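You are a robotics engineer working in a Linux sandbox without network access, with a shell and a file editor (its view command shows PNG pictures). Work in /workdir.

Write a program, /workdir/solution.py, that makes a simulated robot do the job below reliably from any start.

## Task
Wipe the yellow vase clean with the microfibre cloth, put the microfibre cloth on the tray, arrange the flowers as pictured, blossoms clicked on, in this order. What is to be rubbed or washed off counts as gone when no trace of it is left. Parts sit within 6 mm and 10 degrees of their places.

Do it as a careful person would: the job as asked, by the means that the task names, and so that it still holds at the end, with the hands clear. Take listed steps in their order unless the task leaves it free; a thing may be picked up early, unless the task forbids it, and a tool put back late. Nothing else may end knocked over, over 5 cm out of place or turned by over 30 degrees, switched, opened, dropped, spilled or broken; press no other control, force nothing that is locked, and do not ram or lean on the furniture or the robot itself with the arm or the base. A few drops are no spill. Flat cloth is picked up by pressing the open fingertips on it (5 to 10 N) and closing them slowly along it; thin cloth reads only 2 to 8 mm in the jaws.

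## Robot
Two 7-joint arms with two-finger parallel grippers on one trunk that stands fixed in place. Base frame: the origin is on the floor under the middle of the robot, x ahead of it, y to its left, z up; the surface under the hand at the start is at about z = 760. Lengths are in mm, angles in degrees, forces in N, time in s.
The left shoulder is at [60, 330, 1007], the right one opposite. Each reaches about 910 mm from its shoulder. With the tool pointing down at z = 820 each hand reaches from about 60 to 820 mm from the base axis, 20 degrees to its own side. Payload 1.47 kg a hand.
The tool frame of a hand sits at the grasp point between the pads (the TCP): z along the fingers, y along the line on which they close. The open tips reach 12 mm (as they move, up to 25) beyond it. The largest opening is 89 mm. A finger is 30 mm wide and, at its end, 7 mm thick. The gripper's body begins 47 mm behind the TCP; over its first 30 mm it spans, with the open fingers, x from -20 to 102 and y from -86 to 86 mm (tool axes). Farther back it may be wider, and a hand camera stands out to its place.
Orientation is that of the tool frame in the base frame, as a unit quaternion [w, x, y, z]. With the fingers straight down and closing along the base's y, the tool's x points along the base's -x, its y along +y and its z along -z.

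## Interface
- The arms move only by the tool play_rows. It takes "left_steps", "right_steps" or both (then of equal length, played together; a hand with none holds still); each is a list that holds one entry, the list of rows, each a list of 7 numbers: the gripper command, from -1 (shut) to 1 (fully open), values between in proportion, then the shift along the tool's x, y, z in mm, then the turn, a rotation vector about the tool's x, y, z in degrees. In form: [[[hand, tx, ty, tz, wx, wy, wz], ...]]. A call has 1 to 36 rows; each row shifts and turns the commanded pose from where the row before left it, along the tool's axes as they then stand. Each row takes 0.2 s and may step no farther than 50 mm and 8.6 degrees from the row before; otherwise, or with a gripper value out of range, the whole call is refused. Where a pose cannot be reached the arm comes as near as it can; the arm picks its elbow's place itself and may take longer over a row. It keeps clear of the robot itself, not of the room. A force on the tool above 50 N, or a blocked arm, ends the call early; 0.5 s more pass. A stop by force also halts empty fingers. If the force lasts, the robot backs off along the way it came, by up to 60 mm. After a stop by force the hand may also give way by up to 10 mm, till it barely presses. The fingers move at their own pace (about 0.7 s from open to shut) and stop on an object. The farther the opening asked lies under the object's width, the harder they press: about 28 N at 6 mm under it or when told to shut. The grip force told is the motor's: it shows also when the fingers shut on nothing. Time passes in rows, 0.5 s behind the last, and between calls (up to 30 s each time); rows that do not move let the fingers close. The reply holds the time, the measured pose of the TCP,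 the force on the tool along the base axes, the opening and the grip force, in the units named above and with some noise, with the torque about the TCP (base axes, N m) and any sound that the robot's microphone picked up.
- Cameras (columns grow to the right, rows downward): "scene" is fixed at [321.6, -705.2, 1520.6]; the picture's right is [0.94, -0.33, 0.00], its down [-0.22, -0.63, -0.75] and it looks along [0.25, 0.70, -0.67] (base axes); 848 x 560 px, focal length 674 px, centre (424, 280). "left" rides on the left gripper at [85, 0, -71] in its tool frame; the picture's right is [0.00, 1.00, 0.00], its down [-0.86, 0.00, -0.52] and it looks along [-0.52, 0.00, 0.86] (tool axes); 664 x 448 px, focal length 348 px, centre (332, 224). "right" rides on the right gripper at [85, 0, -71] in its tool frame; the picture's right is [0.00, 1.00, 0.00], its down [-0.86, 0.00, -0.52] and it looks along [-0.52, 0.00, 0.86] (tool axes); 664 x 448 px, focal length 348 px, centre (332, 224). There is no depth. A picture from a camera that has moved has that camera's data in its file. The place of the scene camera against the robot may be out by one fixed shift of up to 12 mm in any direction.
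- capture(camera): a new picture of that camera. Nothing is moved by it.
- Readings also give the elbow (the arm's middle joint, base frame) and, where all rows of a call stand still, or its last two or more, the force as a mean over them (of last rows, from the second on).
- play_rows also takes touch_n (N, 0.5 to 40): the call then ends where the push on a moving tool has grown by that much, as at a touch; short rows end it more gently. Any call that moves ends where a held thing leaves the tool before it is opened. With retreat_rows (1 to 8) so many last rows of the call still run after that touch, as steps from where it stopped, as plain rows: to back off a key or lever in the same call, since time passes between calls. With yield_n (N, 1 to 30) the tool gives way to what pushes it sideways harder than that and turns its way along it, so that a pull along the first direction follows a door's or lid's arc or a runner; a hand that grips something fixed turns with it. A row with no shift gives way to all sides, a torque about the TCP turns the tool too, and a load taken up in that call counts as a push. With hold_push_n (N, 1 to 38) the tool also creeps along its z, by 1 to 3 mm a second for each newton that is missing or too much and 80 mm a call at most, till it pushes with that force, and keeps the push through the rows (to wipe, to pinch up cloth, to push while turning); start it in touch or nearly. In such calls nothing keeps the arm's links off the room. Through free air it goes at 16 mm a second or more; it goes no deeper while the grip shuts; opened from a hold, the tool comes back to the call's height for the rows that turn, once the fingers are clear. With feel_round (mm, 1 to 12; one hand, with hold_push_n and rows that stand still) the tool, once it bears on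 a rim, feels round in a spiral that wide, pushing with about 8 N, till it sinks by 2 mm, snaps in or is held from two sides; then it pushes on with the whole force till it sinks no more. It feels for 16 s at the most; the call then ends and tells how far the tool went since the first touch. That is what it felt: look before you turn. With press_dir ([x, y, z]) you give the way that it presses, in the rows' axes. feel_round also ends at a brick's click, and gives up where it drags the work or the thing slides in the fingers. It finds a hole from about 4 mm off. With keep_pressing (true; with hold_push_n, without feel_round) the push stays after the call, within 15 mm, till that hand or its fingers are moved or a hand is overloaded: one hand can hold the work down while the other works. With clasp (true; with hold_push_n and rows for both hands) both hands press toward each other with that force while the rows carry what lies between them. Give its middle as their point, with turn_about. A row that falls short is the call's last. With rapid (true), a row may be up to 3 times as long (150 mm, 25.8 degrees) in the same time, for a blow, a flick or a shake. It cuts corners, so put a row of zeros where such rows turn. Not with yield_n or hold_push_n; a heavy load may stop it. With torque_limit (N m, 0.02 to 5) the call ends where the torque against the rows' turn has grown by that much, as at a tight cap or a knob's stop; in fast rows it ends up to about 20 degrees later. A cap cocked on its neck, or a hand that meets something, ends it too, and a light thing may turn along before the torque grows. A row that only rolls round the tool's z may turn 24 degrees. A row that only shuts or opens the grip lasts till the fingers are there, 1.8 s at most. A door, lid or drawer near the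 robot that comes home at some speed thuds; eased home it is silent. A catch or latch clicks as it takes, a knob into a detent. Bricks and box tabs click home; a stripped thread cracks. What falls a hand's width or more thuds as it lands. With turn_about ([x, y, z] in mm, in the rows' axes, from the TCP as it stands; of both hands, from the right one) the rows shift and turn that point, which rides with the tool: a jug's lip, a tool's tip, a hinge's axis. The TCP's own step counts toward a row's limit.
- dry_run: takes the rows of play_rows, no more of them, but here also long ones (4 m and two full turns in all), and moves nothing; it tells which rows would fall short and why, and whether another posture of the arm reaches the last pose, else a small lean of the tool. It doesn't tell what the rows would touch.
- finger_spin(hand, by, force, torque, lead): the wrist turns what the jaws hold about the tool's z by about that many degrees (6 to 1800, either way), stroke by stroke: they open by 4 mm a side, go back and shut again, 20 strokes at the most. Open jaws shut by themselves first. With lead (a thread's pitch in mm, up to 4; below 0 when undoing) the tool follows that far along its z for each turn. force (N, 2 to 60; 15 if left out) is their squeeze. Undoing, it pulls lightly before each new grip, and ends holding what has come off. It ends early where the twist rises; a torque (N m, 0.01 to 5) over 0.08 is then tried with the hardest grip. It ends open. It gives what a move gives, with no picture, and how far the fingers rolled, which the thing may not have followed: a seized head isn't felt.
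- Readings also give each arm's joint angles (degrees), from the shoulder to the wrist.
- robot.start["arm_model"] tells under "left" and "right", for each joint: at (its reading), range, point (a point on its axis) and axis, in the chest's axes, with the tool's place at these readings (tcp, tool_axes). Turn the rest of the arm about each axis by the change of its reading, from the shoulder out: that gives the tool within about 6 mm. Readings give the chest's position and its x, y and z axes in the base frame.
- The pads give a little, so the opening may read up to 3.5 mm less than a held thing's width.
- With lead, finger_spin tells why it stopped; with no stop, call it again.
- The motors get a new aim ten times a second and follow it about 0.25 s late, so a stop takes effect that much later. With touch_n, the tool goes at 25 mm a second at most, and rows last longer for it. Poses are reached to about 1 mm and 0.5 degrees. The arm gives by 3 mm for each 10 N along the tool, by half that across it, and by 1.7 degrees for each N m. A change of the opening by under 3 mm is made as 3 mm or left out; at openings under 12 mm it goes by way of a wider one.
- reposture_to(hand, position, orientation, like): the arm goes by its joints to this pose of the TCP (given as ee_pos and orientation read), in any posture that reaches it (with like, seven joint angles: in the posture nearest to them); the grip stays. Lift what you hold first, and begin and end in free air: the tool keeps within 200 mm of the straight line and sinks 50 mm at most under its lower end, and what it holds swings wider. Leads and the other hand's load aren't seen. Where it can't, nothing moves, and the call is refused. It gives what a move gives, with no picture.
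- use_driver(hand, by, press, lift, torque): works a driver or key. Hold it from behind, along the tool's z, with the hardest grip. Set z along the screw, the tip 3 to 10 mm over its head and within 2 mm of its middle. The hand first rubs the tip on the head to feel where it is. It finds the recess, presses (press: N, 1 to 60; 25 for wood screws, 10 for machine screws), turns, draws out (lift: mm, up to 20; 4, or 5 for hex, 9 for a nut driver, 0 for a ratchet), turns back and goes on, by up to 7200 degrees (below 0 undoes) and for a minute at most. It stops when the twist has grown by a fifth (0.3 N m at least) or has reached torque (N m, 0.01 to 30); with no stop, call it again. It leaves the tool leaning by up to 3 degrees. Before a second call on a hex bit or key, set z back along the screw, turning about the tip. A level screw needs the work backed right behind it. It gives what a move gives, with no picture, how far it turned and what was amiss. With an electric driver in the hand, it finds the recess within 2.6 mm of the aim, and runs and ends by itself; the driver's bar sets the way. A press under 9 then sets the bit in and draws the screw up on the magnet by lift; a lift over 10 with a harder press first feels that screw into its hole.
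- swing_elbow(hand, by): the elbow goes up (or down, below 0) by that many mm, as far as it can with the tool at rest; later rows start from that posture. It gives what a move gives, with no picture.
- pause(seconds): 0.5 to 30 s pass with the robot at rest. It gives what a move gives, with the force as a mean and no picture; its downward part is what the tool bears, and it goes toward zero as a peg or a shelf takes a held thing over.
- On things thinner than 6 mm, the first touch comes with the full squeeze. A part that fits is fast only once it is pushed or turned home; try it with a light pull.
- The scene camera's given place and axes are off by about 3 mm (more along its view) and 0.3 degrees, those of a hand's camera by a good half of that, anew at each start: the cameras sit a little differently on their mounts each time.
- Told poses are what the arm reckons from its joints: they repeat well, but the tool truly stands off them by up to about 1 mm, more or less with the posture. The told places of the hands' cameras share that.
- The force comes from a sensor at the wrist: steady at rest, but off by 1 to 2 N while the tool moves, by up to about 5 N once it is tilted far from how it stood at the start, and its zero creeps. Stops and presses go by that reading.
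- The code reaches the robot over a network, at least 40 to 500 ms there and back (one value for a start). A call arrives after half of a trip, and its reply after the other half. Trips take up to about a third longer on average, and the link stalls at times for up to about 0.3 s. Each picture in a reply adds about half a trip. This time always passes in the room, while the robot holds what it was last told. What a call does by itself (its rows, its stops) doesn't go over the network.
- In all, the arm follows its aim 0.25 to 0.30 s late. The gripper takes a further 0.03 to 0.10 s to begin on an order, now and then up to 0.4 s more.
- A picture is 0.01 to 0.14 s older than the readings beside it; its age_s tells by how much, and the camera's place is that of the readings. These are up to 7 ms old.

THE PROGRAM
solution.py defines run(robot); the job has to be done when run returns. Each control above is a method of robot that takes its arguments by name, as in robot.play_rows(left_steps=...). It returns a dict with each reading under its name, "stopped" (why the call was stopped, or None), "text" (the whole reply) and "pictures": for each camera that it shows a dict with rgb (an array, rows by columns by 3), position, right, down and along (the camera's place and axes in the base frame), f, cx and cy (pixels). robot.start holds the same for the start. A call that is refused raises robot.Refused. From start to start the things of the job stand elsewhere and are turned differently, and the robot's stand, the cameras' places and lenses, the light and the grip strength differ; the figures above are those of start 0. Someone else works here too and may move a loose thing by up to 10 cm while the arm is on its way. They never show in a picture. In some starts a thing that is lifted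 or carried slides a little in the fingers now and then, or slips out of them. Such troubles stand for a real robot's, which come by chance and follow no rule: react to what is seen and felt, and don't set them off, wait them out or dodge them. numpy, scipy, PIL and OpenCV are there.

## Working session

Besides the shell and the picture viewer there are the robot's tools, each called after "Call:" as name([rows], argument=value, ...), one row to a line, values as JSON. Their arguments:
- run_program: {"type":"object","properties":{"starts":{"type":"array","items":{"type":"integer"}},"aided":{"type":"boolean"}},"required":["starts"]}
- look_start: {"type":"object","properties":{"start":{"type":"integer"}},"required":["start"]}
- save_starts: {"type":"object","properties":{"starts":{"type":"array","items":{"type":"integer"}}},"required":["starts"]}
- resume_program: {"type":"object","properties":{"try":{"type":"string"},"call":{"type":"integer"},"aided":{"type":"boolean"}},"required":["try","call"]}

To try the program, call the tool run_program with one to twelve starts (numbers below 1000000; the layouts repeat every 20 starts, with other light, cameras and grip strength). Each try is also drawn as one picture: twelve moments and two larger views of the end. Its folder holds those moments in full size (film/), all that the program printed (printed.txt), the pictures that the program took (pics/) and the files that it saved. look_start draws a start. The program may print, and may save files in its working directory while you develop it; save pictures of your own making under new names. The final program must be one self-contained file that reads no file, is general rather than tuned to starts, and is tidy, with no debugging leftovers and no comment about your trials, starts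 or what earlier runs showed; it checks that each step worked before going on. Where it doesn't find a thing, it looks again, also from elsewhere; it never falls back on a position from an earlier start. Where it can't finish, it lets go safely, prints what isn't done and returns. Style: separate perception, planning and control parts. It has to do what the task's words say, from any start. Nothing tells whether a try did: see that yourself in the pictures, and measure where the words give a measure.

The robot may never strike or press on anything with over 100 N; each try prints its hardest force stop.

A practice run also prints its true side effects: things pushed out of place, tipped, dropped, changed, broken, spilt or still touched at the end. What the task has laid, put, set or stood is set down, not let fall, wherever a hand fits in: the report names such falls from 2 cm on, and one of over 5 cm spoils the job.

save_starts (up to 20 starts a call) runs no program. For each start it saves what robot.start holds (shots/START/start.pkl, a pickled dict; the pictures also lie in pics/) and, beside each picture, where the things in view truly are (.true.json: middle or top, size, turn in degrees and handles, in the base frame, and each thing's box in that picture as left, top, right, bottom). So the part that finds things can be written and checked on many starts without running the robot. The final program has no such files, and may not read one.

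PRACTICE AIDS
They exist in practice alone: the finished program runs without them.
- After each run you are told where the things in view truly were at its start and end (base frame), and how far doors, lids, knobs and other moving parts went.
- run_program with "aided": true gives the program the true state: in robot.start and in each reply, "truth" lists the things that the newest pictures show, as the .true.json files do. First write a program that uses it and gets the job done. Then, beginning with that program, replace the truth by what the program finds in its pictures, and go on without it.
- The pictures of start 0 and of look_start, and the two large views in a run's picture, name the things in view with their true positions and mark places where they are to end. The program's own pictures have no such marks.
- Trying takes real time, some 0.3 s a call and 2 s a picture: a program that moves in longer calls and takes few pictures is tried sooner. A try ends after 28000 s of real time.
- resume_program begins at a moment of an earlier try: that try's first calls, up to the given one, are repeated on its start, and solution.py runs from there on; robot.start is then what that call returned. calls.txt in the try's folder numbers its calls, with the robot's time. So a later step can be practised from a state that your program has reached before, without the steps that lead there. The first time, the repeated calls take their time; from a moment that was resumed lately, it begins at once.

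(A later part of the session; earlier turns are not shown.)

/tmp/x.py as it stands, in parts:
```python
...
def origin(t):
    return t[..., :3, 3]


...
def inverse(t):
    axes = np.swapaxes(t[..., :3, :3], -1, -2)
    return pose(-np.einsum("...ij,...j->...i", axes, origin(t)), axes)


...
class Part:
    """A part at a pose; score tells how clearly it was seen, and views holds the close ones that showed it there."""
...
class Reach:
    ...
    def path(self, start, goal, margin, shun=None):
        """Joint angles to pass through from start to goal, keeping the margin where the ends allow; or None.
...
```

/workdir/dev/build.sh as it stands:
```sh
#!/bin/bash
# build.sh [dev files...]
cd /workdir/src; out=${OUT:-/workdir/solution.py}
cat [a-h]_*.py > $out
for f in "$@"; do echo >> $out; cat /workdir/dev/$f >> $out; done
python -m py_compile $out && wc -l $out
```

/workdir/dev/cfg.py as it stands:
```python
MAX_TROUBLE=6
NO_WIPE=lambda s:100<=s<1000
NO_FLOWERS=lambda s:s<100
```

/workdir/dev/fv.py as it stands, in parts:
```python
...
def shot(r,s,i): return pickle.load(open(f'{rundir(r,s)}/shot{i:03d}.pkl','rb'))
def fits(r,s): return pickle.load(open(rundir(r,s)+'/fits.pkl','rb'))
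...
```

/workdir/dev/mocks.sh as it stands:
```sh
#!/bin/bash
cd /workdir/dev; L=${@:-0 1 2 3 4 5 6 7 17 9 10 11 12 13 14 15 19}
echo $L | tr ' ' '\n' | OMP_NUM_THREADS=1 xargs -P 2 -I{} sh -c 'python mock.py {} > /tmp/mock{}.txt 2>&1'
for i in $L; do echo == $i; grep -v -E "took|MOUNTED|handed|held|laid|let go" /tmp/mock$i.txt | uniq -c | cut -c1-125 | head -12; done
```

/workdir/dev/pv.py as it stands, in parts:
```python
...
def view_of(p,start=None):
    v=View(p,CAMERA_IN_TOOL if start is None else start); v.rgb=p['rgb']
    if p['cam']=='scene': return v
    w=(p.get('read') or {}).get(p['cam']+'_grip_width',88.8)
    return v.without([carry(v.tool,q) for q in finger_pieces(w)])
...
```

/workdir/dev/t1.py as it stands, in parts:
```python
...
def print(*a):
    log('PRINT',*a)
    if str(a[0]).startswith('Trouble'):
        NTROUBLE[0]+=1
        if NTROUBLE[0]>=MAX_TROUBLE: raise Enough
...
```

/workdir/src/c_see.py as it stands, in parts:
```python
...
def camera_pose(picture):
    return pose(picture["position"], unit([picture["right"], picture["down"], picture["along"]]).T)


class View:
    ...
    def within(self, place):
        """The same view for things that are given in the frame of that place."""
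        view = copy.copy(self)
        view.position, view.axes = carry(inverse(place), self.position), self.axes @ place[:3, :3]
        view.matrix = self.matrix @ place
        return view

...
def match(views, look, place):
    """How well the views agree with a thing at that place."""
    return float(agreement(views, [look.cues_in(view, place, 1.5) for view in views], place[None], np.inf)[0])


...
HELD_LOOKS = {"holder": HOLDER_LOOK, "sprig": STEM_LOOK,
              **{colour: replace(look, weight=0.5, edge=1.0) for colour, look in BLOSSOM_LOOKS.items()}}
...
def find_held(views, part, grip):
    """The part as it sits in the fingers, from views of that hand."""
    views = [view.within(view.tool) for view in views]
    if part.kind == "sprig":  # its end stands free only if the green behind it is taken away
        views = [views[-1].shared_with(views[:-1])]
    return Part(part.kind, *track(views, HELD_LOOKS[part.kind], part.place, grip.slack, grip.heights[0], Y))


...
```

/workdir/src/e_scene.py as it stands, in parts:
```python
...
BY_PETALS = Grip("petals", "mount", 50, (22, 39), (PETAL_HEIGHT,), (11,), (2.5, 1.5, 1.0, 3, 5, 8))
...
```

```bash
cd /workdir/dev; cat > /tmp/t.py <<'E'
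import sys; sys.path.insert(0,'/workdir/dev')
from fv import *
np.set_printoptions(suppress=True,precision=2)
for r,s in [('021',x) for x in ('169','162','172','136','138')]:
  F=fits(r,s)
  for k,f in enumerate(F):
    if f['who']=='find_held' and f['look']=='Hwhite' and len(f['shots'])>1:
        P=[shot(r,s,i) for i,b in f['shots']]
        mount=inverse(f['shots'][-1][1])@camera_pose(P[-1])
        V=[view_of(p,mount) for p in P]
        p=find_held(V,Part('white',f['before']),BY_PETALS)
        singles=[match([v.within(v.tool)],HELD_LOOKS['white'],p.place) for v in V]
        print(s,k,'%.2f -> %.2f'%(f['score'],p.score),origin(p.place)-origin(f['after']),np.array(singles))
E
python /tmp/t.py
```

```text
169 42 0.28 -> 0.41 [ 0.06 -0.02 -0.21] [0.38 0.38 0.37 0.27 0.31]
169 45 0.29 -> 0.41 [-0.55  0.03  0.68] [0.38 0.36 0.38 0.27 0.31]
169 48 0.38 -> 0.41 [-0.2   0.24  0.02] [0.37 0.37 0.38 0.27 0.31]
162 38 0.50 -> 0.62 [-0.21  0.38  0.39] [0.5  0.54 0.53 0.52 0.51]
172 39 0.66 -> 0.67 [ 0.01 -0.    0.13] [0.55 0.57 0.54 0.58 0.56]
136 40 0.56 -> 0.59 [-0.37  0.22  0.05] [0.49 0.51 0.49 0.5  0.48]
138 39 0.46 -> 0.57 [ 0.02 -0.16  0.24] [0.45 0.47 0.48 0.5  0.5 ]
```

```bash
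cd /workdir/dev; ./mocks.sh 2>&1 | cut -c1-140
```

```text
== 0
      1 Done.
      1  804.3 END layout 0 mounted 11 dirty False calls 446 pics 179 cpu 40.6 {'path': (85, 3.0, 0.2), 'view': (18, 1.5, 0.1
== 1
      1  789.0 set down pink [446.2 271.5 768.4] tilt 69.1
      1  814.3 set down pink [440.3 260.2 761.5] tilt 0.0
      1 Done.
      1  875.2 END layout 1 mounted 11 dirty False calls 487 pics 189 cpu 47.7 {'path': (93, 3.3, 0.2), 'view': (18, 1.6, 0.1
== 2
      1  632.1 set down white [ 440.1 -259.4  761.3] tilt 0.0
      1  829.3 set down pink [ 400.5 -260.1  761.4] tilt 0.0
      1 Done.
      1  896.3 END layout 2 mounted 11 dirty False calls 499 pics 198 cpu 41.1 {'path': (98, 2.7, 0.4), 'view': (18, 1.4, 0.1
== 3
      1  736.4 set down pink [399.7 140.1 761.3] tilt 0.0
      1  813.1 set down pink [479.6 220.1 761.5] tilt 0.0
      1  893.9 set down pink [366.1 111.1 768.7] tilt 69.0
      1  932.7 set down pink [480.3 139.9 761.2] tilt 0.0
      1 Done.
      1 1011.5 END layout 3 mounted 11 dirty False calls 563 pics 206 cpu 50.4 {'path': (108, 4.3, 0.3), 'view': (18, 1.3, 0.
== 4
      1 Done.
      1  773.9 END layout 4 mounted 11 dirty False calls 429 pics 178 cpu 35.3 {'path': (80, 2.8, 0.2), 'view': (14, 1.2, 0.1
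== 5
      1 Done.
      1  720.6 END layout 5 mounted 11 dirty False calls 399 pics 173 cpu 33.2 {'path': (74, 2.1, 0.2), 'view': (18, 1.3, 0.1
== 6
      1  514.7 set down sprig [352.3 152.5 764.6] tilt 80.0
      1 Done.
      1  799.5 END layout 6 mounted 11 dirty False calls 446 pics 178 cpu 42.0 {'path': (83, 3.2, 0.2), 'view': (18, 1.6, 0.1
== 7
      1 adding sprig
      1  510.3 set down sprig [345.1 261.  764.9] tilt 80.0
      1 Done.
      1  828.2 END layout 7 mounted 11 dirty False calls 460 pics 185 cpu 44.6 {'path': (89, 2.7, 0.1), 'view': (18, 1.5, 0.1
== 17
      1  518.6 set down sprig [447.6 192.5 765. ] tilt 80.0
      1 Done.
      1  848.7 END layout 17 mounted 11 dirty False calls 473 pics 186 cpu 44.5 {'path': (87, 3.7, 0.3), 'view': (18, 1.6, 0.
== 9
      1 adding white
      1  616.7 set down white [ 399.4 -300.4  761.2] tilt 0.1
      1 Done.
      1  861.6 END layout 9 mounted 11 dirty False calls 474 pics 188 cpu 42.1 {'path': (94, 2.4, 0.1), 'view': (18, 1.5, 0.1
== 10
      1 adding sprig
      1  800.3 set down pink [439.7 260.5 761.4] tilt 0.1
      1 Done.
      1  859.5 END layout 10 mounted 11 dirty False calls 481 pics 190 cpu 41.6 {'path': (93, 2.8, 0.3), 'view': (18, 1.3, 0.
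== 11
      1 Done.
      1  828.8 END layout 11 mounted 11 dirty False calls 456 pics 184 cpu 40.7 {'path': (90, 2.5, 0.2), 'view': (18, 1.3, 0.
== 12
      1  480.9 set down sprig [467.5 147.6 764.6] tilt 80.0
      1  856.9 set down pink [520.7 139.7 761.4] tilt 0.0
      1 Done.
      1  917.9 END layout 12 mounted 11 dirty False calls 508 pics 193 cpu 48.0 {'path': (99, 3.8, 0.2), 'view': (18, 1.6, 0.
== 13
      1  817.2 set down pink [400.7 220.  761.2] tilt 0.1
      1 Done.
      1  879.2 END layout 13 mounted 11 dirty False calls 486 pics 191 cpu 46.2 {'path': (92, 3.4, 0.2), 'view': (18, 1.6, 0.
== 14
      1  742.8 set down pink [400.3 219.7 761.2] tilt 0.1
      1 Done.
      1  805.0 END layout 14 mounted 11 dirty False calls 447 pics 182 cpu 44.5 {'path': (84, 3.5, 0.4), 'view': (18, 1.6, 0.
== 15
      1 adding sprig
      1  433.8    GAP rows left parts -5.2 [ 408.2 -176.3  802.8] ball 23
      1  514.5 set down sprig [352.4  72.5 764.6] tilt 80.0
      1 Done.
      1  852.5 END layout 15 mounted 11 dirty False calls 476 pics 183 cpu 45.9 {'path': (91, 3.7, 0.2), 'view': (18, 1.8, 0.
== 19
      1 adding sprig
      1 Done.
      1  821.6 END layout 19 mounted 11 dirty False calls 452 pics 185 cpu 44.3 {'path': (91, 2.4, 0.1), 'view': (18, 1.4, 0.
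```

```bash
cd /workdir; for d in runs/021_start*; do echo $d $(stat -c %y $d/shot000.pkl | cut -c12-19) $(stat -c %y $d/log.txt | cut -c12-19) $(tail -1 $d/log.txt); done; free -m; df -h /workdir | tail -1; du -sh runs; dev/build.sh dbg.py cfg.py t1.py
```

```text
runs/021_start134 15:13:10 15:39:53 768.0 1613 END
runs/021_start136 15:13:13 15:39:35 805.0 1595 END
runs/021_start138 15:14:02 15:44:19 889.8 1826 END
runs/021_start161 15:14:02 15:45:35 974.7 1906 END
runs/021_start162 15:14:05 15:44:15 908.6 1820 END
runs/021_start163 15:13:14 15:20:59 242.4 478 END
runs/021_start169 15:14:03 15:48:06 978.0 2053 END
runs/021_start172 15:13:09 15:41:18 830.3 1700 END
               total        used        free      shared  buff/cache   available
Mem:            3984         371        3429          13         423        3613
Swap:              0           0           0
/dev/vda        252G  6.3G   75G   8% /
4.7G	runs
2688 /workdir/solution.py
```

Call:
run_program(starts=[1001,1003,1014,1009,1004,1006,1007,1011], aided=true)

```text
start 1001: the program ran to its end; ended at 1436 s after 804 calls; force stops 0; side effects: none; picture: runs/022_start1001/film.png
truly, at the start (base frame, mm): microfibre cloth middle [770.0, 241.0, 775.0], its own corners [[716.0, 306.0, 768.0], [713.0, 297.0, 774.0], [705.0, 295.0, 780.0], [722.0, 307.0, 785.0]], 27% lying open; yellow vase middle [541.0, 154.0, 832.0], turned -95.0 degrees; tray top [805.0, 207.0, 765.0], turned -92.0 degrees; stem holder middle [458.0, -223.0, 794.0], turned -99.0 degrees; sprig middle [529.0, -32.0, 785.0], turned 154.0 degrees; sprig middle [650.0, -123.0, 788.0], turned 174.0 degrees; sprig middle [678.0, -225.0, 771.0], turned -47.0 degrees; sprig middle [631.0, -228.0, 774.0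], turned -41.0 degrees; sprig middle [414.0, 61.0, 782.0], turned 89.0 degrees; white blossom middle [453.0, -10.0, 783.0], turned -156.0 degrees; pink blossom middle [559.0, 33.0, 771.0], turned 58.0 degrees; pink blossom middle [429.0, 109.0, 771.0], turned 2.0 degrees; pink blossom middle [380.0, -109.0, 771.0], turned -156.0 degrees; pink blossom middle [367.0, 46.0, 771.0], turned -73.0 degrees
truly, at the end (base frame, mm): microfibre cloth middle [706.0, 264.0, 788.0], its own corners [[663.0, 288.0, 768.0], [733.0, 191.0, 768.0], [736.0, 181.0, 768.0], [723.0, 178.0, 778.0]], 19% lying open; yellow vase middle [547.0, 149.0, 832.0], turned -83.0 degrees; tray top [805.0, 207.0, 765.0], turned -92.0 degrees; stem holder middle [547.0, 151.0, 910.0], turned -42.0 degrees; sprig middle [520.0, 178.0, 942.0], turned 95.0 degrees; sprig middle [575.0, 124.0, 942.0], turned -42.0 degrees; sprig middle [571.0, 179.0, 943.0], turned -166.0 degrees; sprig middle [548.0, 148.0, 967.0], turned -9.0 degrees; sprig middle [522.0, 123.0, 943.0], turned 44.0 degrees; white blossom middle [545.0, 145.0, 1029.0], turned -140.0 degrees; pink blossom middle [505.0, 104.0, 999.0], turned -89.0 degrees; pink blossom middle [503.0, 194.0, 1000.0], turned 33.0 degrees; pink blossom middle [591.0, 109.0, 1001.0], turned 158.0 degrees; pink blossom middle [590.0, 197.0, 1000.0], turned -41.0 degrees
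truly, parts that move: nozzle turns from 0 (shut) to 90 (open) degrees: 0 at the start, 0 to 0 on the way, 0 at the end; trigger turns from 0 (shut) to 22 (open) degrees: -0 at the start, -0 to -0 on the way, -0 at the end

start 1003: the program ran to its end; ended at 856 s after 549 calls; force stops 0; side effects: posy sprig1 on the floor; green cloth is still touched; picture: runs/022_start1003/film.png
truly, at the start (base frame, mm): microfibre cloth middle [707.0, 73.0, 775.0], its own corners [[651.0, 137.0, 768.0], [649.0, 127.0, 774.0], [641.0, 125.0, 780.0], [657.0, 137.0, 785.0]], 27% lying open; yellow vase middle [469.0, 7.0, 832.0], turned -78.0 degrees; tray top [743.0, 39.0, 765.0], turned -90.0 degrees; stem holder middle [394.0, -324.0, 800.0], turned 106.0 degrees; sprig middle [532.0, -133.0, 793.0], turned -44.0 degrees; sprig middle [505.0, -439.0, 773.0], turned -54.0 degrees; sprig middle [617.0, -109.0, 775.0], turned 66.0 degrees; sprig middle [472.0, -307.0, 785.0], turned 47.0 degrees; sprig middle [368.0, -69.0, 772.0], turned 27.0 degrees; white blossom middle [522.0, -125.0, 772.0], turned -116.0 degrees; pink blossom middle [373.0, 2.0, 771.0], turned -79.0 degrees; pink blossom middle [325.0, -143.0, 771.0], turned 60.0 degrees; pink blossom middle [538.0, -240.0, 783.0], turned 112.0 degrees; pink blossom middle [448.0, -365.0, 771.0], turned 4.0 degrees; flower stand middle [490.0, -240.0, 780.0], turned -90.0 degrees; spray head middle [856.0, 100.0, 890.0], turned -178.0 degrees
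truly, at the end (base frame, mm): microfibre cloth middle [747.0, 27.0, 780.0], its own corners [[790.0, 105.0, 768.0], [668.0, 50.0, 768.0], [655.0, 61.0, 775.0], [678.0, 80.0, 776.0]], 31% lying open; yellow vase middle [467.0, 0.0, 832.0], turned -84.0 degrees; tray top [743.0, 39.0, 765.0], turned -90.0 degrees; stem holder middle [470.0, -1.0, 910.0], turned 148.0 degrees; sprig middle [437.0, 20.0, 942.0], turned -179.0 degrees; sprig middle [198.0, 213.0, 11.0], turned 54.0 degrees; sprig middle [620.0, -102.0, 774.0], turned 93.0 degrees; sprig middle [471.0, 0.0, 967.0], turned 67.0 degrees; sprig middle [490.0, 30.0, 943.0], turned -53.0 degrees; white blossom middle [521.0, -124.0, 771.0], turned -116.0 degrees; pink blossom middle [373.0, 2.0, 771.0], turned -79.0 degrees; pink blossom middle [325.0, -143.0, 771.0], turned 60.0 degrees; pink blossom middle [538.0, -240.0, 783.0], turned 112.0 degrees; pink blossom middle [448.0, -365.0, 771.0], turned 4.0 degrees; tray middle [743.0, 39.0, 772.0], turned -90.0 degrees; spray bottle middle [859.0, 100.0, 853.0], turned -178.0 degrees
truly, parts that move: nozzle turns from 0 (shut) to 90 (open) degrees: 0 at the start, 0 to 0 on the way, 0 at the end; trigger turns from 0 (shut) to 22 (open) degrees: -0 at the start, -0 to -0 on the way, -0 at the end

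start 1014: the program ran to its end; ended at 1220 s after 730 calls; force stops 0; side effects: none; picture: runs/022_start1014/film.png
truly, at the start (base frame, mm): microfibre cloth middle [660.0, 183.0, 775.0], its own corners [[601.0, 245.0, 768.0], [599.0, 235.0, 774.0], [591.0, 233.0, 780.0], [607.0, 245.0, 785.0]], 27% lying open; yellow vase middle [430.0, 84.0, 832.0], turned -104.0 degrees; tray top [697.0, 152.0, 765.0], turned -88.0 degrees; stem holder middle [279.0, -215.0, 788.0], turned 100.0 degrees; sprig middle [342.0, -7.0, 771.0], turned 99.0 degrees; sprig middle [529.0, -174.0, 785.0], turned 66.0 degrees; sprig middle [540.0, -331.0, 771.0], turned 6.0 degrees; sprig middle [472.0, -168.0, 831.0], turned -12.0 degrees; sprig middle [434.0, -302.0, 771.0], turned -38.0 degrees; white blossom middle [315.0, 79.0, 771.0], turned -114.0 degrees; pink blossom middle [300.0, -102.0, 771.0], turned 80.0 degrees; pink blossom middle [369.0, -98.0, 783.0], turned 28.0 degrees; pink blossom middle [471.0, -20.0, 771.0], turned 99.0 degrees; pink blossom middle [276.0, 2.0, 771.0], turned -86.0 degrees; flower stand middle [440.0, -140.0, 780.0], turned -90.0 degrees; oleander posy leaflet middle [763.0, -265.0, 893.0], turned -95.0 degrees
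truly, at the end (base frame, mm): microfibre cloth middle [681.0, 139.0, 783.0], its own corners [[722.0, 118.0, 768.0], [673.0, 225.0, 768.0], [686.0, 228.0, 768.0], [706.0, 215.0, 768.0]], 24% lying open; yellow vase middle [428.0, 79.0, 832.0], turned -86.0 degrees; tray top [697.0, 152.0, 765.0], turned -88.0 degrees; stem holder middle [430.0, 80.0, 910.0], turned 143.0 degrees; sprig middle [406.0, 51.0, 942.0], turned 178.0 degrees; sprig middle [460.0, 58.0, 943.0], turned 100.0 degrees; sprig middle [453.0, 111.0, 942.0], turned 58.0 degrees; sprig middle [432.0, 78.0, 967.0], turned 3.0 degrees; sprig middle [399.0, 103.0, 942.0], turned -162.0 degrees; white blossom middle [432.0, 75.0, 1029.0], turned -110.0 degrees; pink blossom middle [466.0, 132.0, 1000.0], turned 134.0 degrees; pink blossom middle [381.0, 119.0, 1000.0], turned 67.0 degrees; pink blossom middle [390.0, 31.0, 1000.0], turned -163.0 degrees; pink blossom middle [480.0, 42.0, 1000.0], turned 12.0 degrees

start 1009: the program ran to its end; ended at 1076 s after 554 calls; force stops 0; side effects: none; picture: runs/022_start1009/film.png
truly, at the start (base frame, mm): microfibre cloth middle [628.0, 199.0, 775.0], its own corners [[572.0, 262.0, 768.0], [569.0, 253.0, 774.0], [561.0, 251.0, 780.0], [577.0, 263.0, 785.0]], 28% lying open; yellow vase middle [382.0, 163.0, 832.0], turned -89.0 degrees; tray top [664.0, 165.0, 765.0], turned -90.0 degrees; stem holder middle [227.0, -148.0, 788.0], turned -103.0 degrees; sprig middle [264.0, 71.0, 773.0], turned 10.0 degrees; sprig middle [560.0, -51.0, 776.0], turned -21.0 degrees; sprig middle [482.0, -245.0, 773.0], turned -51.0 degrees; sprig middle [286.0, -217.0, 773.0], turned 111.0 degrees; sprig middle [369.0, -244.0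, 771.0], turned -134.0 degrees; white blossom middle [360.0, -267.0, 769.0], turned 14.0 degrees; pink blossom middle [421.0, -83.0, 783.0], turned -111.0 degrees; pink blossom middle [329.0, -19.0, 783.0], turned -137.0 degrees; pink blossom middle [263.0, 20.0, 771.0], turned -92.0 degrees; pink blossom middle [443.0, 57.0, 771.0], turned 38.0 degrees; flower stand middle [390.0, -90.0, 780.0], turned -90.0 degrees; spray head middle [777.0, 226.0, 890.0], turned -178.0 degrees
truly, at the end (base frame, mm): microfibre cloth middle [651.0, 169.0, 783.0], its own corners [[658.0, 235.0, 768.0], [636.0, 220.0, 767.0], [615.0, 224.0, 768.0], [612.0, 236.0, 788.0]], 21% lying open; yellow vase middle [378.0, 150.0, 832.0], turned -88.0 degrees; stem holder middle [378.0, 152.0, 910.0], turned -45.0 degrees; sprig middle [405.0, 178.0, 942.0], turned -24.0 degrees; sprig middle [376.0, 153.0, 967.0], turned -86.0 degrees; sprig middle [352.0, 178.0, 943.0], turned -24.0 degrees; sprig middle [404.0, 126.0, 943.0], turned -180.0 degrees; sprig middle [352.0, 125.0, 943.0], turned 27.0 degrees; white blossom middle [353.0, -292.0, 769.0], turned 42.0 degrees; pink blossom middle [421.0, -83.0, 783.0], turned -111.0 degrees; pink blossom middle [329.0, -19.0, 783.0], turned -137.0 degrees; pink blossom middle [263.0, 20.0, 771.0], turned -92.0 degrees; pink blossom middle [443.0, 57.0, 771.0], turned 38.0 degrees; flower stand middle [390.0, -90.0, 780.0], turned -90.0 degrees
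truly, parts that move: nozzle turns from 0 (shut) to 90 (open) degrees: 0 at the start, 0 to 0 on the way, 0 at the end

start 1004: the program ran to its end; ended at 1303 s after 753 calls; force stops 0; side effects: none; picture: runs/022_start1004/film.png
truly, at the start (base frame, mm): microfibre cloth middle [628.0, 49.0, 775.0], its own corners [[572.0, 112.0, 768.0], [569.0, 103.0, 774.0], [561.0, 101.0, 780.0], [577.0, 113.0, 785.0]], 28% lying open; yellow vase middle [365.0, 13.0, 832.0], turned -89.0 degrees; tray top [664.0, 15.0, 765.0], turned -90.0 degrees; stem holder middle [241.0, -333.0, 788.0], turned 3.0 degrees; sprig middle [436.0, -174.0, 785.0], turned 59.0 degrees; sprig middle [497.0, -441.0, 783.0], turned -13.0 degrees; sprig middle [511.0, -275.0, 780.0], turned -88.0 degrees; sprig middle [269.0, -196.0, 780.0], turned 39.0 degrees; sprig middle [346.0, -245.0, 783.0], turned 37.0 degrees; white blossom middle [254.0, -250.0, 771.0], turned -143.0 degrees; pink blossom middle [297.0, -83.0, 771.0], turned 26.0 degrees; pink blossom middle [408.0, -86.0, 771.0], turned 97.0 degrees; pink blossom middle [351.0, -93.0, 771.0], turned -4.0 degrees; pink blossom middle [338.0, -378.0, 771.0], turned 91.0 degrees; flower stand middle [390.0, -240.0, 780.0], turned -90.0 degrees; spray head middle [777.0, 76.0, 890.0], turned -178.0 degrees
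truly, at the end (base frame, mm): microfibre cloth middle [649.0, 17.0, 781.0], its own corners [[573.0, 21.0, 768.0], [580.0, 13.0, 774.0], [573.0, 15.0, 779.0], [583.0, 41.0, 782.0]], 23% lying open; yellow vase middle [361.0, 13.0, 832.0], turned -90.0 degrees; tray top [664.0, 15.0, 765.0], turned -90.0 degrees; stem holder middle [362.0, 15.0, 910.0], turned -44.0 degrees; sprig middle [388.0, 44.0, 942.0], turned 89.0 degrees; sprig middle [335.0, 42.0, 942.0], turned 79.0 degrees; sprig middle [388.0, -11.0, 943.0], turned 176.0 degrees; sprig middle [362.0, 14.0, 967.0], turned 131.0 degrees; sprig middle [336.0, -11.0, 943.0], turned 80.0 degrees; white blossom middle [363.0, 8.0, 1029.0], turned -99.0 degrees; pink blossom middle [318.0, 59.0, 1000.0], turned 59.0 degrees; pink blossom middle [404.0, 62.0, 999.0], turned 88.0 degrees; pink blossom middle [409.0, -28.0, 999.0], turned -4.0 degrees; pink blossom middle [317.0, -29.0, 1000.0], turned 146.0 degrees

start 1006: the program ran to its end; ended at 1250 s after 752 calls; force stops 0; side effects: none; picture: runs/022_start1006/film.png
truly, at the start (base frame, mm): microfibre cloth middle [728.0, 99.0, 775.0], its own corners [[672.0, 162.0, 768.0], [669.0, 153.0, 774.0], [661.0, 151.0, 780.0], [677.0, 162.0, 785.0]], 28% lying open; yellow vase middle [496.0, 46.0, 832.0], turned -86.0 degrees; tray top [764.0, 65.0, 765.0], turned -90.0 degrees; stem holder middle [414.0, -319.0, 794.0], turned -12.0 degrees; sprig middle [418.0, 145.0, 773.0], turned -86.0 degrees; sprig middle [623.0, -201.0, 783.0], turned 105.0 degrees; sprig middle [578.0, -281.0, 781.0], turned -91.0 degrees; sprig middle [468.0, -150.0, 783.0], turned 35.0 degrees; sprig middle [545.0, -315.0, 773.0], turned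 124.0 degrees; white blossom middle [336.0, -96.0, 771.0], turned -119.0 degrees; pink blossom middle [539.0, -61.0, 771.0], turned -67.0 degrees; pink blossom middle [404.0, 75.0, 771.0], turned -103.0 degrees; pink blossom middle [355.0, 6.0, 771.0], turned 116.0 degrees; pink blossom middle [312.0, -197.0, 771.0], turned 51.0 degrees; flower stand middle [490.0, -190.0, 780.0], turned -90.0 degrees
truly, at the end (base frame, mm): microfibre cloth middle [717.0, 97.0, 782.0], its own corners [[697.0, 157.0, 768.0], [672.0, 144.0, 771.0], [664.0, 139.0, 772.0], [673.0, 149.0, 786.0]], 22% lying open; yellow vase middle [494.0, 43.0, 832.0], turned -91.0 degrees; tray top [764.0, 65.0, 765.0], turned -90.0 degrees; stem holder middle [494.0, 45.0, 910.0], turned 46.0 degrees; sprig middle [520.0, 73.0, 943.0], turned -177.0 degrees; sprig middle [467.0, 73.0, 942.0], turned 93.0 degrees; sprig middle [491.0, 44.0, 967.0], turned -98.0 degrees; sprig middle [522.0, 20.0, 942.0], turned 60.0 degrees; sprig middle [467.0, 18.0, 942.0], turned -109.0 degrees; white blossom middle [488.0, 44.0, 1029.0], turned -170.0 degrees; pink blossom middle [452.0, 1.0, 1000.0], turned -13.0 degrees; pink blossom middle [538.0, 0.0, 1000.0], turned -112.0 degrees; pink blossom middle [537.0, 91.0, 1000.0], turned 122.0 degrees; pink blossom middle [450.0, 91.0, 999.0], turned 88.0 degrees
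truly, parts that move: nozzle turns from 0 (shut) to 90 (open) degrees: 0 at the start, 0 to 0 on the way, 0 at the end

start 1007: the program ran to its end; ended at 1006 s after 610 calls; force stops 0; side effects: none; picture: runs/022_start1007/film.png
truly, at the start (base frame, mm): microfibre cloth middle [663.0, 158.0, 775.0], its own corners [[607.0, 222.0, 768.0], [604.0, 212.0, 774.0], [596.0, 210.0, 780.0], [612.0, 222.0, 785.0]], 27% lying open; yellow vase middle [430.0, 121.0, 832.0], turned -91.0 degrees; tray top [699.0, 125.0, 765.0], turned -90.0 degrees; stem holder middle [322.0, -171.0, 800.0], turned 89.0 degrees; sprig middle [529.0, -53.0, 796.0], turned -143.0 degrees; sprig middle [599.0, -105.0, 772.0], turned 29.0 degrees; sprig middle [603.0, -225.0, 773.0], turned -3.0 degrees; sprig middle [403.0, -325.0, 771.0], turned -4.0 degrees; sprig middle [468.0, -209.0, 785.0], turned -49.0 degrees; white blossom middle [486.0, -296.0, 771.0], turned -145.0 degrees; pink blossom middle [400.0, -174.0, 783.0], turned -14.0 degrees; pink blossom middle [333.0, 114.0, 771.0], turned -31.0 degrees; pink blossom middle [345.0, -47.0, 783.0], turned 11.0 degrees; pink blossom middle [352.0, 27.0, 771.0], turned -12.0 degrees; flower stand middle [440.0, -140.0, 780.0], turned -90.0 degrees
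truly, at the end (base frame, mm): microfibre cloth middle [686.0, 125.0, 785.0], its own corners [[694.0, 187.0, 768.0], [687.0, 180.0, 772.0], [691.0, 172.0, 768.0], [658.0, 190.0, 771.0]], 18% lying open; yellow vase middle [413.0, 192.0, 832.0], turned -82.0 degrees; stem holder middle [414.0, 191.0, 910.0], turned 138.0 degrees; sprig middle [440.0, 219.0, 942.0], turned 19.0 degrees; sprig middle [389.0, 162.0, 942.0], turned -57.0 degrees; sprig middle [417.0, 192.0, 967.0], turned 7.0 degrees; sprig middle [441.0, 166.0, 943.0], turned -165.0 degrees; sprig middle [385.0, 216.0, 942.0], turned -119.0 degrees; white blossom middle [519.0, -266.0, 771.0], turned 107.0 degrees; pink blossom middle [400.0, -175.0, 783.0], turned -14.0 degrees; pink blossom middle [333.0, 114.0, 771.0], turned -31.0 degrees; pink blossom middle [345.0, -47.0, 783.0], turned 11.0 degrees; pink blossom middle [352.0, 27.0, 771.0], turned -12.0 degrees; flower stand middle [440.0, -140.0, 780.0], turned -90.0 degrees; oleander posy leaflet middle [746.0, -266.0, 893.0], turned -83.0 degrees
truly, parts that move: nozzle turns from 0 (shut) to 90 (open) degrees: 0 at the start, 0 to 0 on the way, 0 at the end; trigger turns from 0 (shut) to 22 (open) degrees: -0 at the start, -0 to -0 on the way, -0 at the end

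start 1011: the program ran to its end; ended at 1120 s after 696 calls; force stops 0; side effects: none; picture: runs/022_start1011/film.png
truly, at the start (base frame, mm): microfibre cloth middle [762.0, 284.0, 775.0], its own corners [[708.0, 349.0, 768.0], [705.0, 340.0, 774.0], [697.0, 338.0, 780.0], [713.0, 349.0, 785.0]], 27% lying open; yellow vase middle [538.0, 211.0, 832.0], turned -94.0 degrees; tray top [797.0, 249.0, 765.0], turned -92.0 degrees; stem holder middle [396.0, -150.0, 794.0], turned 73.0 degrees; sprig middle [437.0, 81.0, 776.0], turned 143.0 degrees; sprig middle [585.0, -99.0, 784.0], turned 142.0 degrees; sprig middle [632.0, -10.0, 796.0], turned 114.0 degrees; sprig middle [637.0, 91.0, 777.0], turned 112.0 degrees; sprig middle [707.0, 1.0, 772.0], turned -137.0 degrees; white blossom middle [382.0, -25.0, 771.0], turned 178.0 degrees; pink blossom middle [499.0, 66.0, 783.0], turned 12.0 degrees; pink blossom middle [530.0, -185.0, 771.0], turned -17.0 degrees; pink blossom middle [531.0, -127.0, 783.0], turned -169.0 degrees; pink blossom middle [581.0, -31.0, 783.0], turned -108.0 degrees; flower stand middle [540.0, -40.0, 780.0], turned -90.0 degrees
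truly, at the end (base frame, mm): microfibre cloth middle [798.0, 254.0, 781.0], its own corners [[848.0, 213.0, 768.0], [857.0, 278.0, 768.0], [851.0, 289.0, 771.0], [855.0, 275.0, 781.0]], 22% lying open; yellow vase middle [528.0, 144.0, 832.0], turned -84.0 degrees; tray top [797.0, 249.0, 765.0], turned -92.0 degrees; stem holder middle [529.0, 145.0, 910.0], turned 131.0 degrees; sprig middle [499.0, 123.0, 943.0], turned 166.0 degrees; sprig middle [528.0, 145.0, 967.0], turned 88.0 degrees; sprig middle [559.0, 170.0, 942.0], turned 36.0 degrees; sprig middle [555.0, 117.0, 942.0], turned 53.0 degrees; sprig middle [505.0, 174.0, 943.0], turned 28.0 degrees; white blossom middle [524.0, 141.0, 1029.0], turned -159.0 degrees; pink blossom middle [571.0, 97.0, 999.0], turned -15.0 degrees; pink blossom middle [489.0, 193.0, 1000.0], turned 45.0 degrees; pink blossom middle [575.0, 186.0, 1001.0], turned -161.0 degrees; pink blossom middle [480.0, 108.0, 1000.0], turned -147.0 degrees
truly, parts that move: nozzle turns from 0 (shut) to 90 (open) degrees: 0 at the start, 0 to 0 on the way, 0 at the end; trigger turns from 0 (shut) to 22 (open) degrees: -0 at the start, -0 to -0 on the way, -0 at the end
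```

```bash
cd /workdir; awk 'NR%10==0' /tmp/mem.txt | cut -c1-90; for s in 1001 1003 1014 1009 1004 1006 1007 1011; do echo == $s; grep -E "PRINT|ENOUGH|Traceback|SEEK|NUDGE|END" runs/022_start$s/log.txt | cut -c1-150; done
```

```text
16:13:43 Mem: 3984 2324 1633 13 267 1660 0.20 1.01 0.95 1/168 9295
16:23:43 Mem: 3984 2314 1701 13 184 1670 0.04 0.19 0.52 2/165 9356
16:33:44 Mem: 3984 2342 1486 13 398 1642 0.19 0.34 0.44 2/166 9419
16:43:44 Mem: 3984 2344 1443 13 441 1640 0.63 0.53 0.50 2/169 9483
16:53:44 Mem: 3984 1903 1860 13 467 2081 0.63 0.58 0.55 1/159 9554
17:03:44 Mem: 3984 843 3115 13 272 3141 0.16 0.25 0.39 2/137 9664
== 1001
 592.7  1813 PRINT Trouble: the sprig is not where it was seen.
 655.3  1923 PRINT Trouble: the sprig is not where it was seen.
1179.6  2995 PRINT Trouble: no pink blossom is seen within reach.
1252.2  3131 PRINT Trouble: the left hand shut to 10.5 mm on the pink blossom's sides.
1435.3  3494 PRINT Done.
1435.3  3494 END
== 1003
 394.1  1378 PRINT Trouble: the sprig does not find its seat.
 531.1  1698 SEEK 2
 576.6  1783 PRINT Trouble: a flower is not seen in its place.
 745.0  2120 PRINT Trouble: the sprig has slipped out of the right hand.
 815.4  2287 PRINT Trouble: the left hand shut to 0.0 mm on the sprig's stem.
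 836.0  2370 PRINT Trouble: the left hand shut to 0.0 mm on the sprig's stem.
 856.3  2425 PRINT Trouble: the left hand shut to 0.0 mm on the sprig's stem.
 856.3  2425 ENOUGH
 856.3  2425 END
== 1014
1219.7  3122 PRINT Done.
1219.7  3122 END
== 1009
 231.3  1072 PRINT Trouble: the cloth is not seen.
 303.1  1196 PRINT Trouble: the cloth is not seen.
 861.6  2293 PRINT Trouble: the left hand shut to 43.2 mm on the sprig's leaves.
 879.7  2327 PRINT Trouble: the left fingers meet something on their way.
1032.3  2628 PRINT Trouble: the white blossom is not where it was seen.
1075.0  2718 PRINT Trouble: no white blossom is seen within reach.
1075.0  2718 ENOUGH
1075.0  2718 END
== 1004
 114.8   421 PRINT Trouble: the right hand does not arrive.
1302.6  3492 PRINT Done.
1302.6  3492 END
== 1006
1172.0  3000 SEEK 2
1250.0  3165 PRINT Done.
1250.0  3165 END
== 1007
 127.1   477 PRINT Trouble: the vase is not where it was seen.
 384.2  1808 PRINT Trouble: the sprig has slipped out of the right hand.
 888.0  2860 PRINT Trouble: the sprig does not find its seat.
 944.0  2978 PRINT Trouble: the white blossom has slipped out of the right hand.
1005.3  3120 PRINT Trouble: the white blossom is not where it was seen.
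1005.3  3121 PRINT Trouble: no white blossom is seen within reach.
1005.3  3121 ENOUGH
1005.3  3121 END
== 1011
1119.6  2935 PRINT Done.
1119.6  2935 END
```

```bash
cd /workdir; cat dev/lg.sh; awk '$1>330 && $1<860' runs/022_start1003/log.txt | grep -v -E "^ *[0-9.]+ +[0-9]+ +#" | cut -c1-150 | head -120
```

```text
#!/bin/bash
# lg.sh RUN START : the log without raw calls
grep -v -E '^ *[0-9.]+ +[0-9]+ +#' /workdir/runs/$1_start$2/log.txt | sed -E 's/^ *([0-9]+)\.[0-9] +[0-9]+ /\1 /; s/ +/ /g' | cut -c1-${W:-190}
 340.3  1256   fit12 find_shown TOP_LOOK 4@50 0.71 d [0.5, 2.4, 2.8] [5.3, 3.2, 1.1] err [1.4 2.2 0.7] tilt 61/60
 340.3  1256   fit13 find_shown TOP_LOOK 4@50 0.71 d [0.5, 2.3, 2.8] [5.3, 3.2, 1.1] err [1.4 2.2 0.7] tilt 61/60
 351.7  1279   touch -> False 0.96 
 353.2  1282   seize -> left bud 11.2
 364.4  1305 PLANT 1 l  c0.3 [510, 43, 1007] t20 
 372.6  1328   fit14 find_held STEM_LOOK 5@55 0.58 d [-1.0, -0.7, -0.1] [-0.1, -0.5, -0.1] err [2.5 6.3 7.8] tilt 20/19
 372.6  1329   fit15 near Pholder 5@55 0.58 d [3.1, 3.5, 1.1] [3.1, 3.5, 1.1] err [2.3 3.2 1. ] tilt 0/0
 376.3  1336   touch -> True 42.32 
 379.7  1344   touch -> True 41.62 
 383.0  1352   touch -> True 41.88 
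 386.4  1360   touch -> True 40.64 
 389.7  1367   touch -> True 43.13 
 393.2  1375   touch -> True 39.42 
 394.1  1378 PRINT Trouble: the sprig does not find its seat.
 396.3  1382 PLANT 1 l  c0.0 [512, 47, 1009] t20 
 404.6  1406   fit16 find_held STEM_LOOK 5@60 0.58 d [6.7, 0.2, -0.1] [0.1, -0.0, 0.1] err [5.5 4.3 7.1] tilt 19/19
 404.6  1407   fit17 near Pholder 5@60 0.58 d [-1.5, -0.3, 1.1] [-1.5, -0.3, 1.1] err [2.8 3.9 2.1] tilt 0/0
 409.8  1418   touch -> True 17.67 
 415.0  1431   touch -> True 17.55 
 420.3  1446   touch -> True 17.61 
 423.7  1454   touch -> True 47.24 
 429.1  1470   touch -> True 12.59 
 437.9  1489   fit18 find_planted BUD_LOOK 4@64 0.71 d [0.8, -1.1, 1.9] [-2.3, 10.2, -1.1] err [4.  2.7 2.4] tilt 24/23
 437.9  1489 PICK sprig 2
 437.9  1489   pick -> r stem22 c2.3 [537, -439, 787] t0 a80
 451.7  1514   relocate -> fit19 sprig 0.70 [ 504. -438.  771.] err [-1.1  1.1 -1.9] tilt 81/81
 451.7  1514   pick -> r stem22 c2.2 [536, -438, 786] t0 a81
 457.2  1522   touch -> False 0.69 
 458.6  1524   seize -> right stem 4.9
 459.9  1528 HAND_OVER r  c1.0 [509, -311, 862] t21 
 464.1  1537   flank -> l  c2.3 [460, -193, 977] t24 
 479.6  1575   fit20 find_shown TOP_LOOK 4@72 0.71 d [2.0, 1.0, -0.5] [6.2, 1.1, 2.8] err [3.5 3.4 0.5] tilt 58/60
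 479.6  1575   fit21 find_shown TOP_LOOK 4@72 0.71 d [1.5, 1.3, -1.3] [6.2, 1.1, 2.7] err [3.2 3.5 0.1] tilt 57/60
 489.9  1596   touch -> False 0.34 
 491.3  1599   seize -> left bud 11.2
 503.6  1625 PLANT 2 l  c0.3 [426, 45, 1009] t20 
 511.4  1646   fit22 find_held STEM_LOOK 5@77 0.56 d [-6.3, -1.4, -0.9] [-1.8, -1.5, -0.7] err [2.4 6.1 3.8] tilt 19/20
 511.4  1647   fit23 near Pholder 5@77 0.64 d [-1.2, 0.7, 0.8] [-1.2, 0.7, 0.8] err [0.6 3.6 2.9] tilt 0/0
 515.0  1655   touch -> True 43.06 
 518.5  1662   touch -> True 40.95 
 524.0  1676   touch -> True 8.99 
 531.1  1697   fit24 find_planted BUD_LOOK 4@81 0.43 d [0.4, -2.7, 0.3] [-1.2, 16.1, -6.1] err [ 2.3  5.6 10.8] tilt 28/44
 531.1  1697   fit25 near Pholder 4@81 0.48 d [2.0, -3.0, 0.2] [2.0, -3.0, 0.2] err [0.6 3.7 3.1] tilt 0/0
 531.1  1698   fit26 find_planted BUD_LOOK 4@81 0.40 d [-0.7, -2.9, -0.0] [5.9, 17.5, -4.4] err [ 6.9  2.1 11.6] tilt 26/44
 531.1  1698 SEEK 2
 531.1  1698   flank -> l  c2.5 [390, -38, 1062] t57 
 531.1  1699   flank -> r  c2.4 [427, -37, 1071] t50 
 549.2  1729   fit27 find_planted TOP_LOOK 4@85 0.08 d [1.4, 0.4, -1.3] [-5.5, -4.9, -2.7] err [ 1.8 -8.3 12. ] tilt 22/44
 549.2  1729   fit28 near Pholder 4@85 0.36 d [-1.4, -3.7, -2.0] [-1.4, -3.7, -2.0] err [-0.8 -0.1  1.1] tilt 0/0
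 549.2  1729   fit29 near Pholder 4@85 0.38 d [3.7, -2.8, -2.2] [3.7, -2.8, -2.2] err [-0.7  0.1  0.9] tilt 0/0
 549.2  1730   fit30 find_planted TOP_LOOK 4@85 0.08 d [1.4, 0.4, -1.3] [-5.5, -4.9, -2.7] err [ 1.8 -8.3 12. ] tilt 22/44
 549.2  1730   flank -> l  c2.5 [469, 103, 1055] t64 
 549.2  1730   flank -> r  c2.6 [462, 8, 1088] t31 
 565.9  1760   fit31 find_planted TOP_LOOK 4@89 -0.10 d [0.3, -0.3, 0.0] [-1.4, 1.8, -1.0] err [ 3.4 -5.  13.5] tilt 21/44
 565.9  1761   fit32 near Pholder 4@89 0.29 d [0.3, 1.1, -1.4] [0.3, 1.1, -1.4] err [0.9 4.8 1.6] tilt 0/0
 565.9  1762   fit33 near Pholder 4@89 0.10 d [-0.4, 1.1, 0.0] [-0.4, 1.1, 0.0] err [ 4.3 18.3  3.1] tilt 0/0
 565.9  1762   flank -> l  c2.4 [455, 34, 1093] t27 
 565.9  1762   flank -> r  c2.6 [462, 8, 1088] t31 
 576.6  1781   fit34 find_planted TOP_LOOK 4@93 0.36 d [0.9, -4.0, -3.9] [4.7, 18.9, -10.0] err [7.  2.3 6.9] tilt 28/44
 576.6  1782   fit35 near Pholder 4@93 0.40 d [2.4, -0.5, -0.1] [2.4, -0.5, -0.1] err [3.  3.2 2.9] tilt 0/0
 576.6  1783   fit36 near Pholder 4@93 0.40 d [-0.5, -0.0, -0.0] [-0.5, -0.0, -0.0] err [3.2 3.2 3.1] tilt 0/0
 576.6  1783   fit37 find_planted TOP_LOOK 4@93 0.36 d [0.9, -4.0, -3.9] [4.7, 18.9, -10.0] err [7.  2.3 6.9] tilt 28/44
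 576.6  1783 PRINT Trouble: a flower is not seen in its place.
 576.6  1783 SURVEY
 602.9  1830   fit38 near Pholder 8@101 0.45 d [-1.6, -2.5, -1.8] [-1.6, -2.5, -1.8] err [-1.   1.2  1.3] tilt 0/0
 602.9  1842   survey -> sp 0.66 sp 0.66 sp 0.43 sp 0.29 wh 0.62 wh 0.22 pi 0.59 pi 0.59 pi 0.41 pi 0.40
 602.9  1842 PICK sprig 2
 602.9  1843   pick -> r stem22 c3.0 [513, -101, 811] t15 a84
 626.6  1874   relocate -> fit39 sprig 0.68 [ 531. -132.  792.] err [-1.4  1.3 -1.2] tilt 96/96
 626.6  1874   pick -> r stem22 c2.7 [511, -100, 812] t15 a83
 632.5  1883   touch -> False 0.44 
 633.8  1886   seize -> right stem 4.9
 635.1  1889 HAND_OVER r  c0.8 [402, 249, 838] t48 
 643.8  1908   flank -> l  c2.4 [510, 270, 964] t57 
 655.8  1940   fit40 find_shown TOP_LOOK 4@109 0.73 d [2.4, 0.7, -1.0] [6.0, -4.5, 0.7] err [ 4.  -0.2 -1. ] tilt 33/35
 655.8  1940   fit41 find_shown TOP_LOOK 4@109 0.73 d [1.8, 1.3, -1.1] [6.1, -4.5, 0.6] err [ 3.7  0.1 -1.1] tilt 33/35
 663.9  1956   touch -> False 0.43 
 665.1  1958   seize -> left bud 11.5
 678.2  1986 PLANT 2 l  c0.2 [418, 31, 1008] t20 
 686.2  2009   fit42 find_held STEM_LOOK 5@114 0.59 d [0.6, -1.0, -0.8] [-0.5, -0.3, -0.8] err [ 3.2 -2.6  2.3] tilt 20/20
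 686.2  2009   fit43 near Pholder 5@114 0.61 d [4.3, -2.6, 1.8] [4.3, -2.6, 1.8] err [ 3.2 -1.5  3.1] tilt 0/0
 691.8  2024   touch -> True 11.88 thudthud, thud
 699.2  2041   fit44 find_planted BUD_LOOK 4@118 0.80 d [-0.1, -0.4, 2.2] [-3.5, 5.0, -0.1] err [ 3.  -1.7  5. ] tilt 23/23
 699.2  2041 PICK sprig 4
 699.2  2042   pick -> l bud30 c4.4 [754, 94, 890] t28 a20
 713.6  2066   fit45 find_standing BUD_LOOK 3@121 0.13 d [3.8, -20.7, 0.3] [4.1, -18.6, 0.4] err [157.6 189.3  48.6] tilt 9/79
 713.6  2066   relocate -> fit46 sprig 0.30 [809.  35. 787.] err [192.4 143.6  12.4] tilt 109/79
 713.6  2066   pick -> l stem22 c4.5 [791, 10, 812] t30 a102
 713.6  2066 PICK sprig 4
 713.6  2067   pick -> r stem22 c4.4 [641, -109, 792] t0 a78
 736.9  2106   relocate -> fit47 sprig 0.69 [ 615. -108.  773.] err [-1.5  1.1 -1.8] tilt 79/79
 736.9  2107   pick -> r stem22 c4.2 [641, -109, 791] t0 a79
 742.3  2115   touch -> False 0.86 
 743.7  2118   seize -> right stem 4.9
 745.0  2120 PRINT Trouble: the sprig has slipped out of the right hand.
 745.0  2120 SURVEY
 774.1  2182   fit48 near Pholder 8@133 0.33 d [-3.3, 2.7, -0.7] [-3.3, 2.7, -0.7] err [-1.   1.3  2.4] tilt 0/0
 774.1  2184   fit49 near Pholder 8@133 0.32 d [-2.2, -3.2, -0.8] [-2.2, -3.2, -0.8] err [-1.1  1.4  2.2] tilt 0/0
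 774.1  2197   survey -> sp 0.61 sp 0.44 wh 0.60 wh 0.21 pi 0.61 pi 0.54 pi 0.40 pi 0.40
 774.1  2197 PICK sprig 4
 774.1  2197   pick -> l stem22 c2.9 [794, 27, 815] t30 a109
 807.9  2252   relocate -> fit50 sprig 0.47 [799.  57. 791.] err [178.9 159.3  16.5] tilt 113/79
 807.9  2252   pick -> l stem22 c2.4 [789, 27, 818] t30 a111
 813.1  2267   touch -> False 1.31 thudthud, thud
 815.4  2287 PRINT Trouble: the left hand shut to 0.0 mm on the sprig's stem.
 816.9  2296 PICK sprig 4
 816.9  2297   pick -> l stem22 c2.9 [787, 33, 815] t45 a89
 827.4  2319   relocate -> fit51 sprig 0.48 [802.  63. 787.] err [181.5 165.5  13. ] tilt 109/79
 827.4  2319   pick -> l stem22 c2.7 [789, 38, 809] t45 a87
 833.7  2349   touch -> False 0.48 thudthud, thud
 836.0  2370 PRINT Trouble: the left hand shut to 0.0 mm on the sprig's stem.
 837.5  2378 PICK sprig 4
 837.5  2379   pick -> l stem22 c3.9 [791, 39, 810] t30 a108
 848.4  2399   relocate -> fit52 sprig 0.55 [797.  67. 791.] err [177.3 168.5  16.9] tilt 113/79
 848.4  2400   pick -> l stem22 c3.3 [780, 44, 815] t30 a121
 853.9  2414   touch -> False 0.54 thudthud, thud
 856.3  2425 PRINT Trouble: the left hand shut to 0.0 mm on the sprig's stem.
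 856.3  2425 ENOUGH
 856.3  2425 END
```

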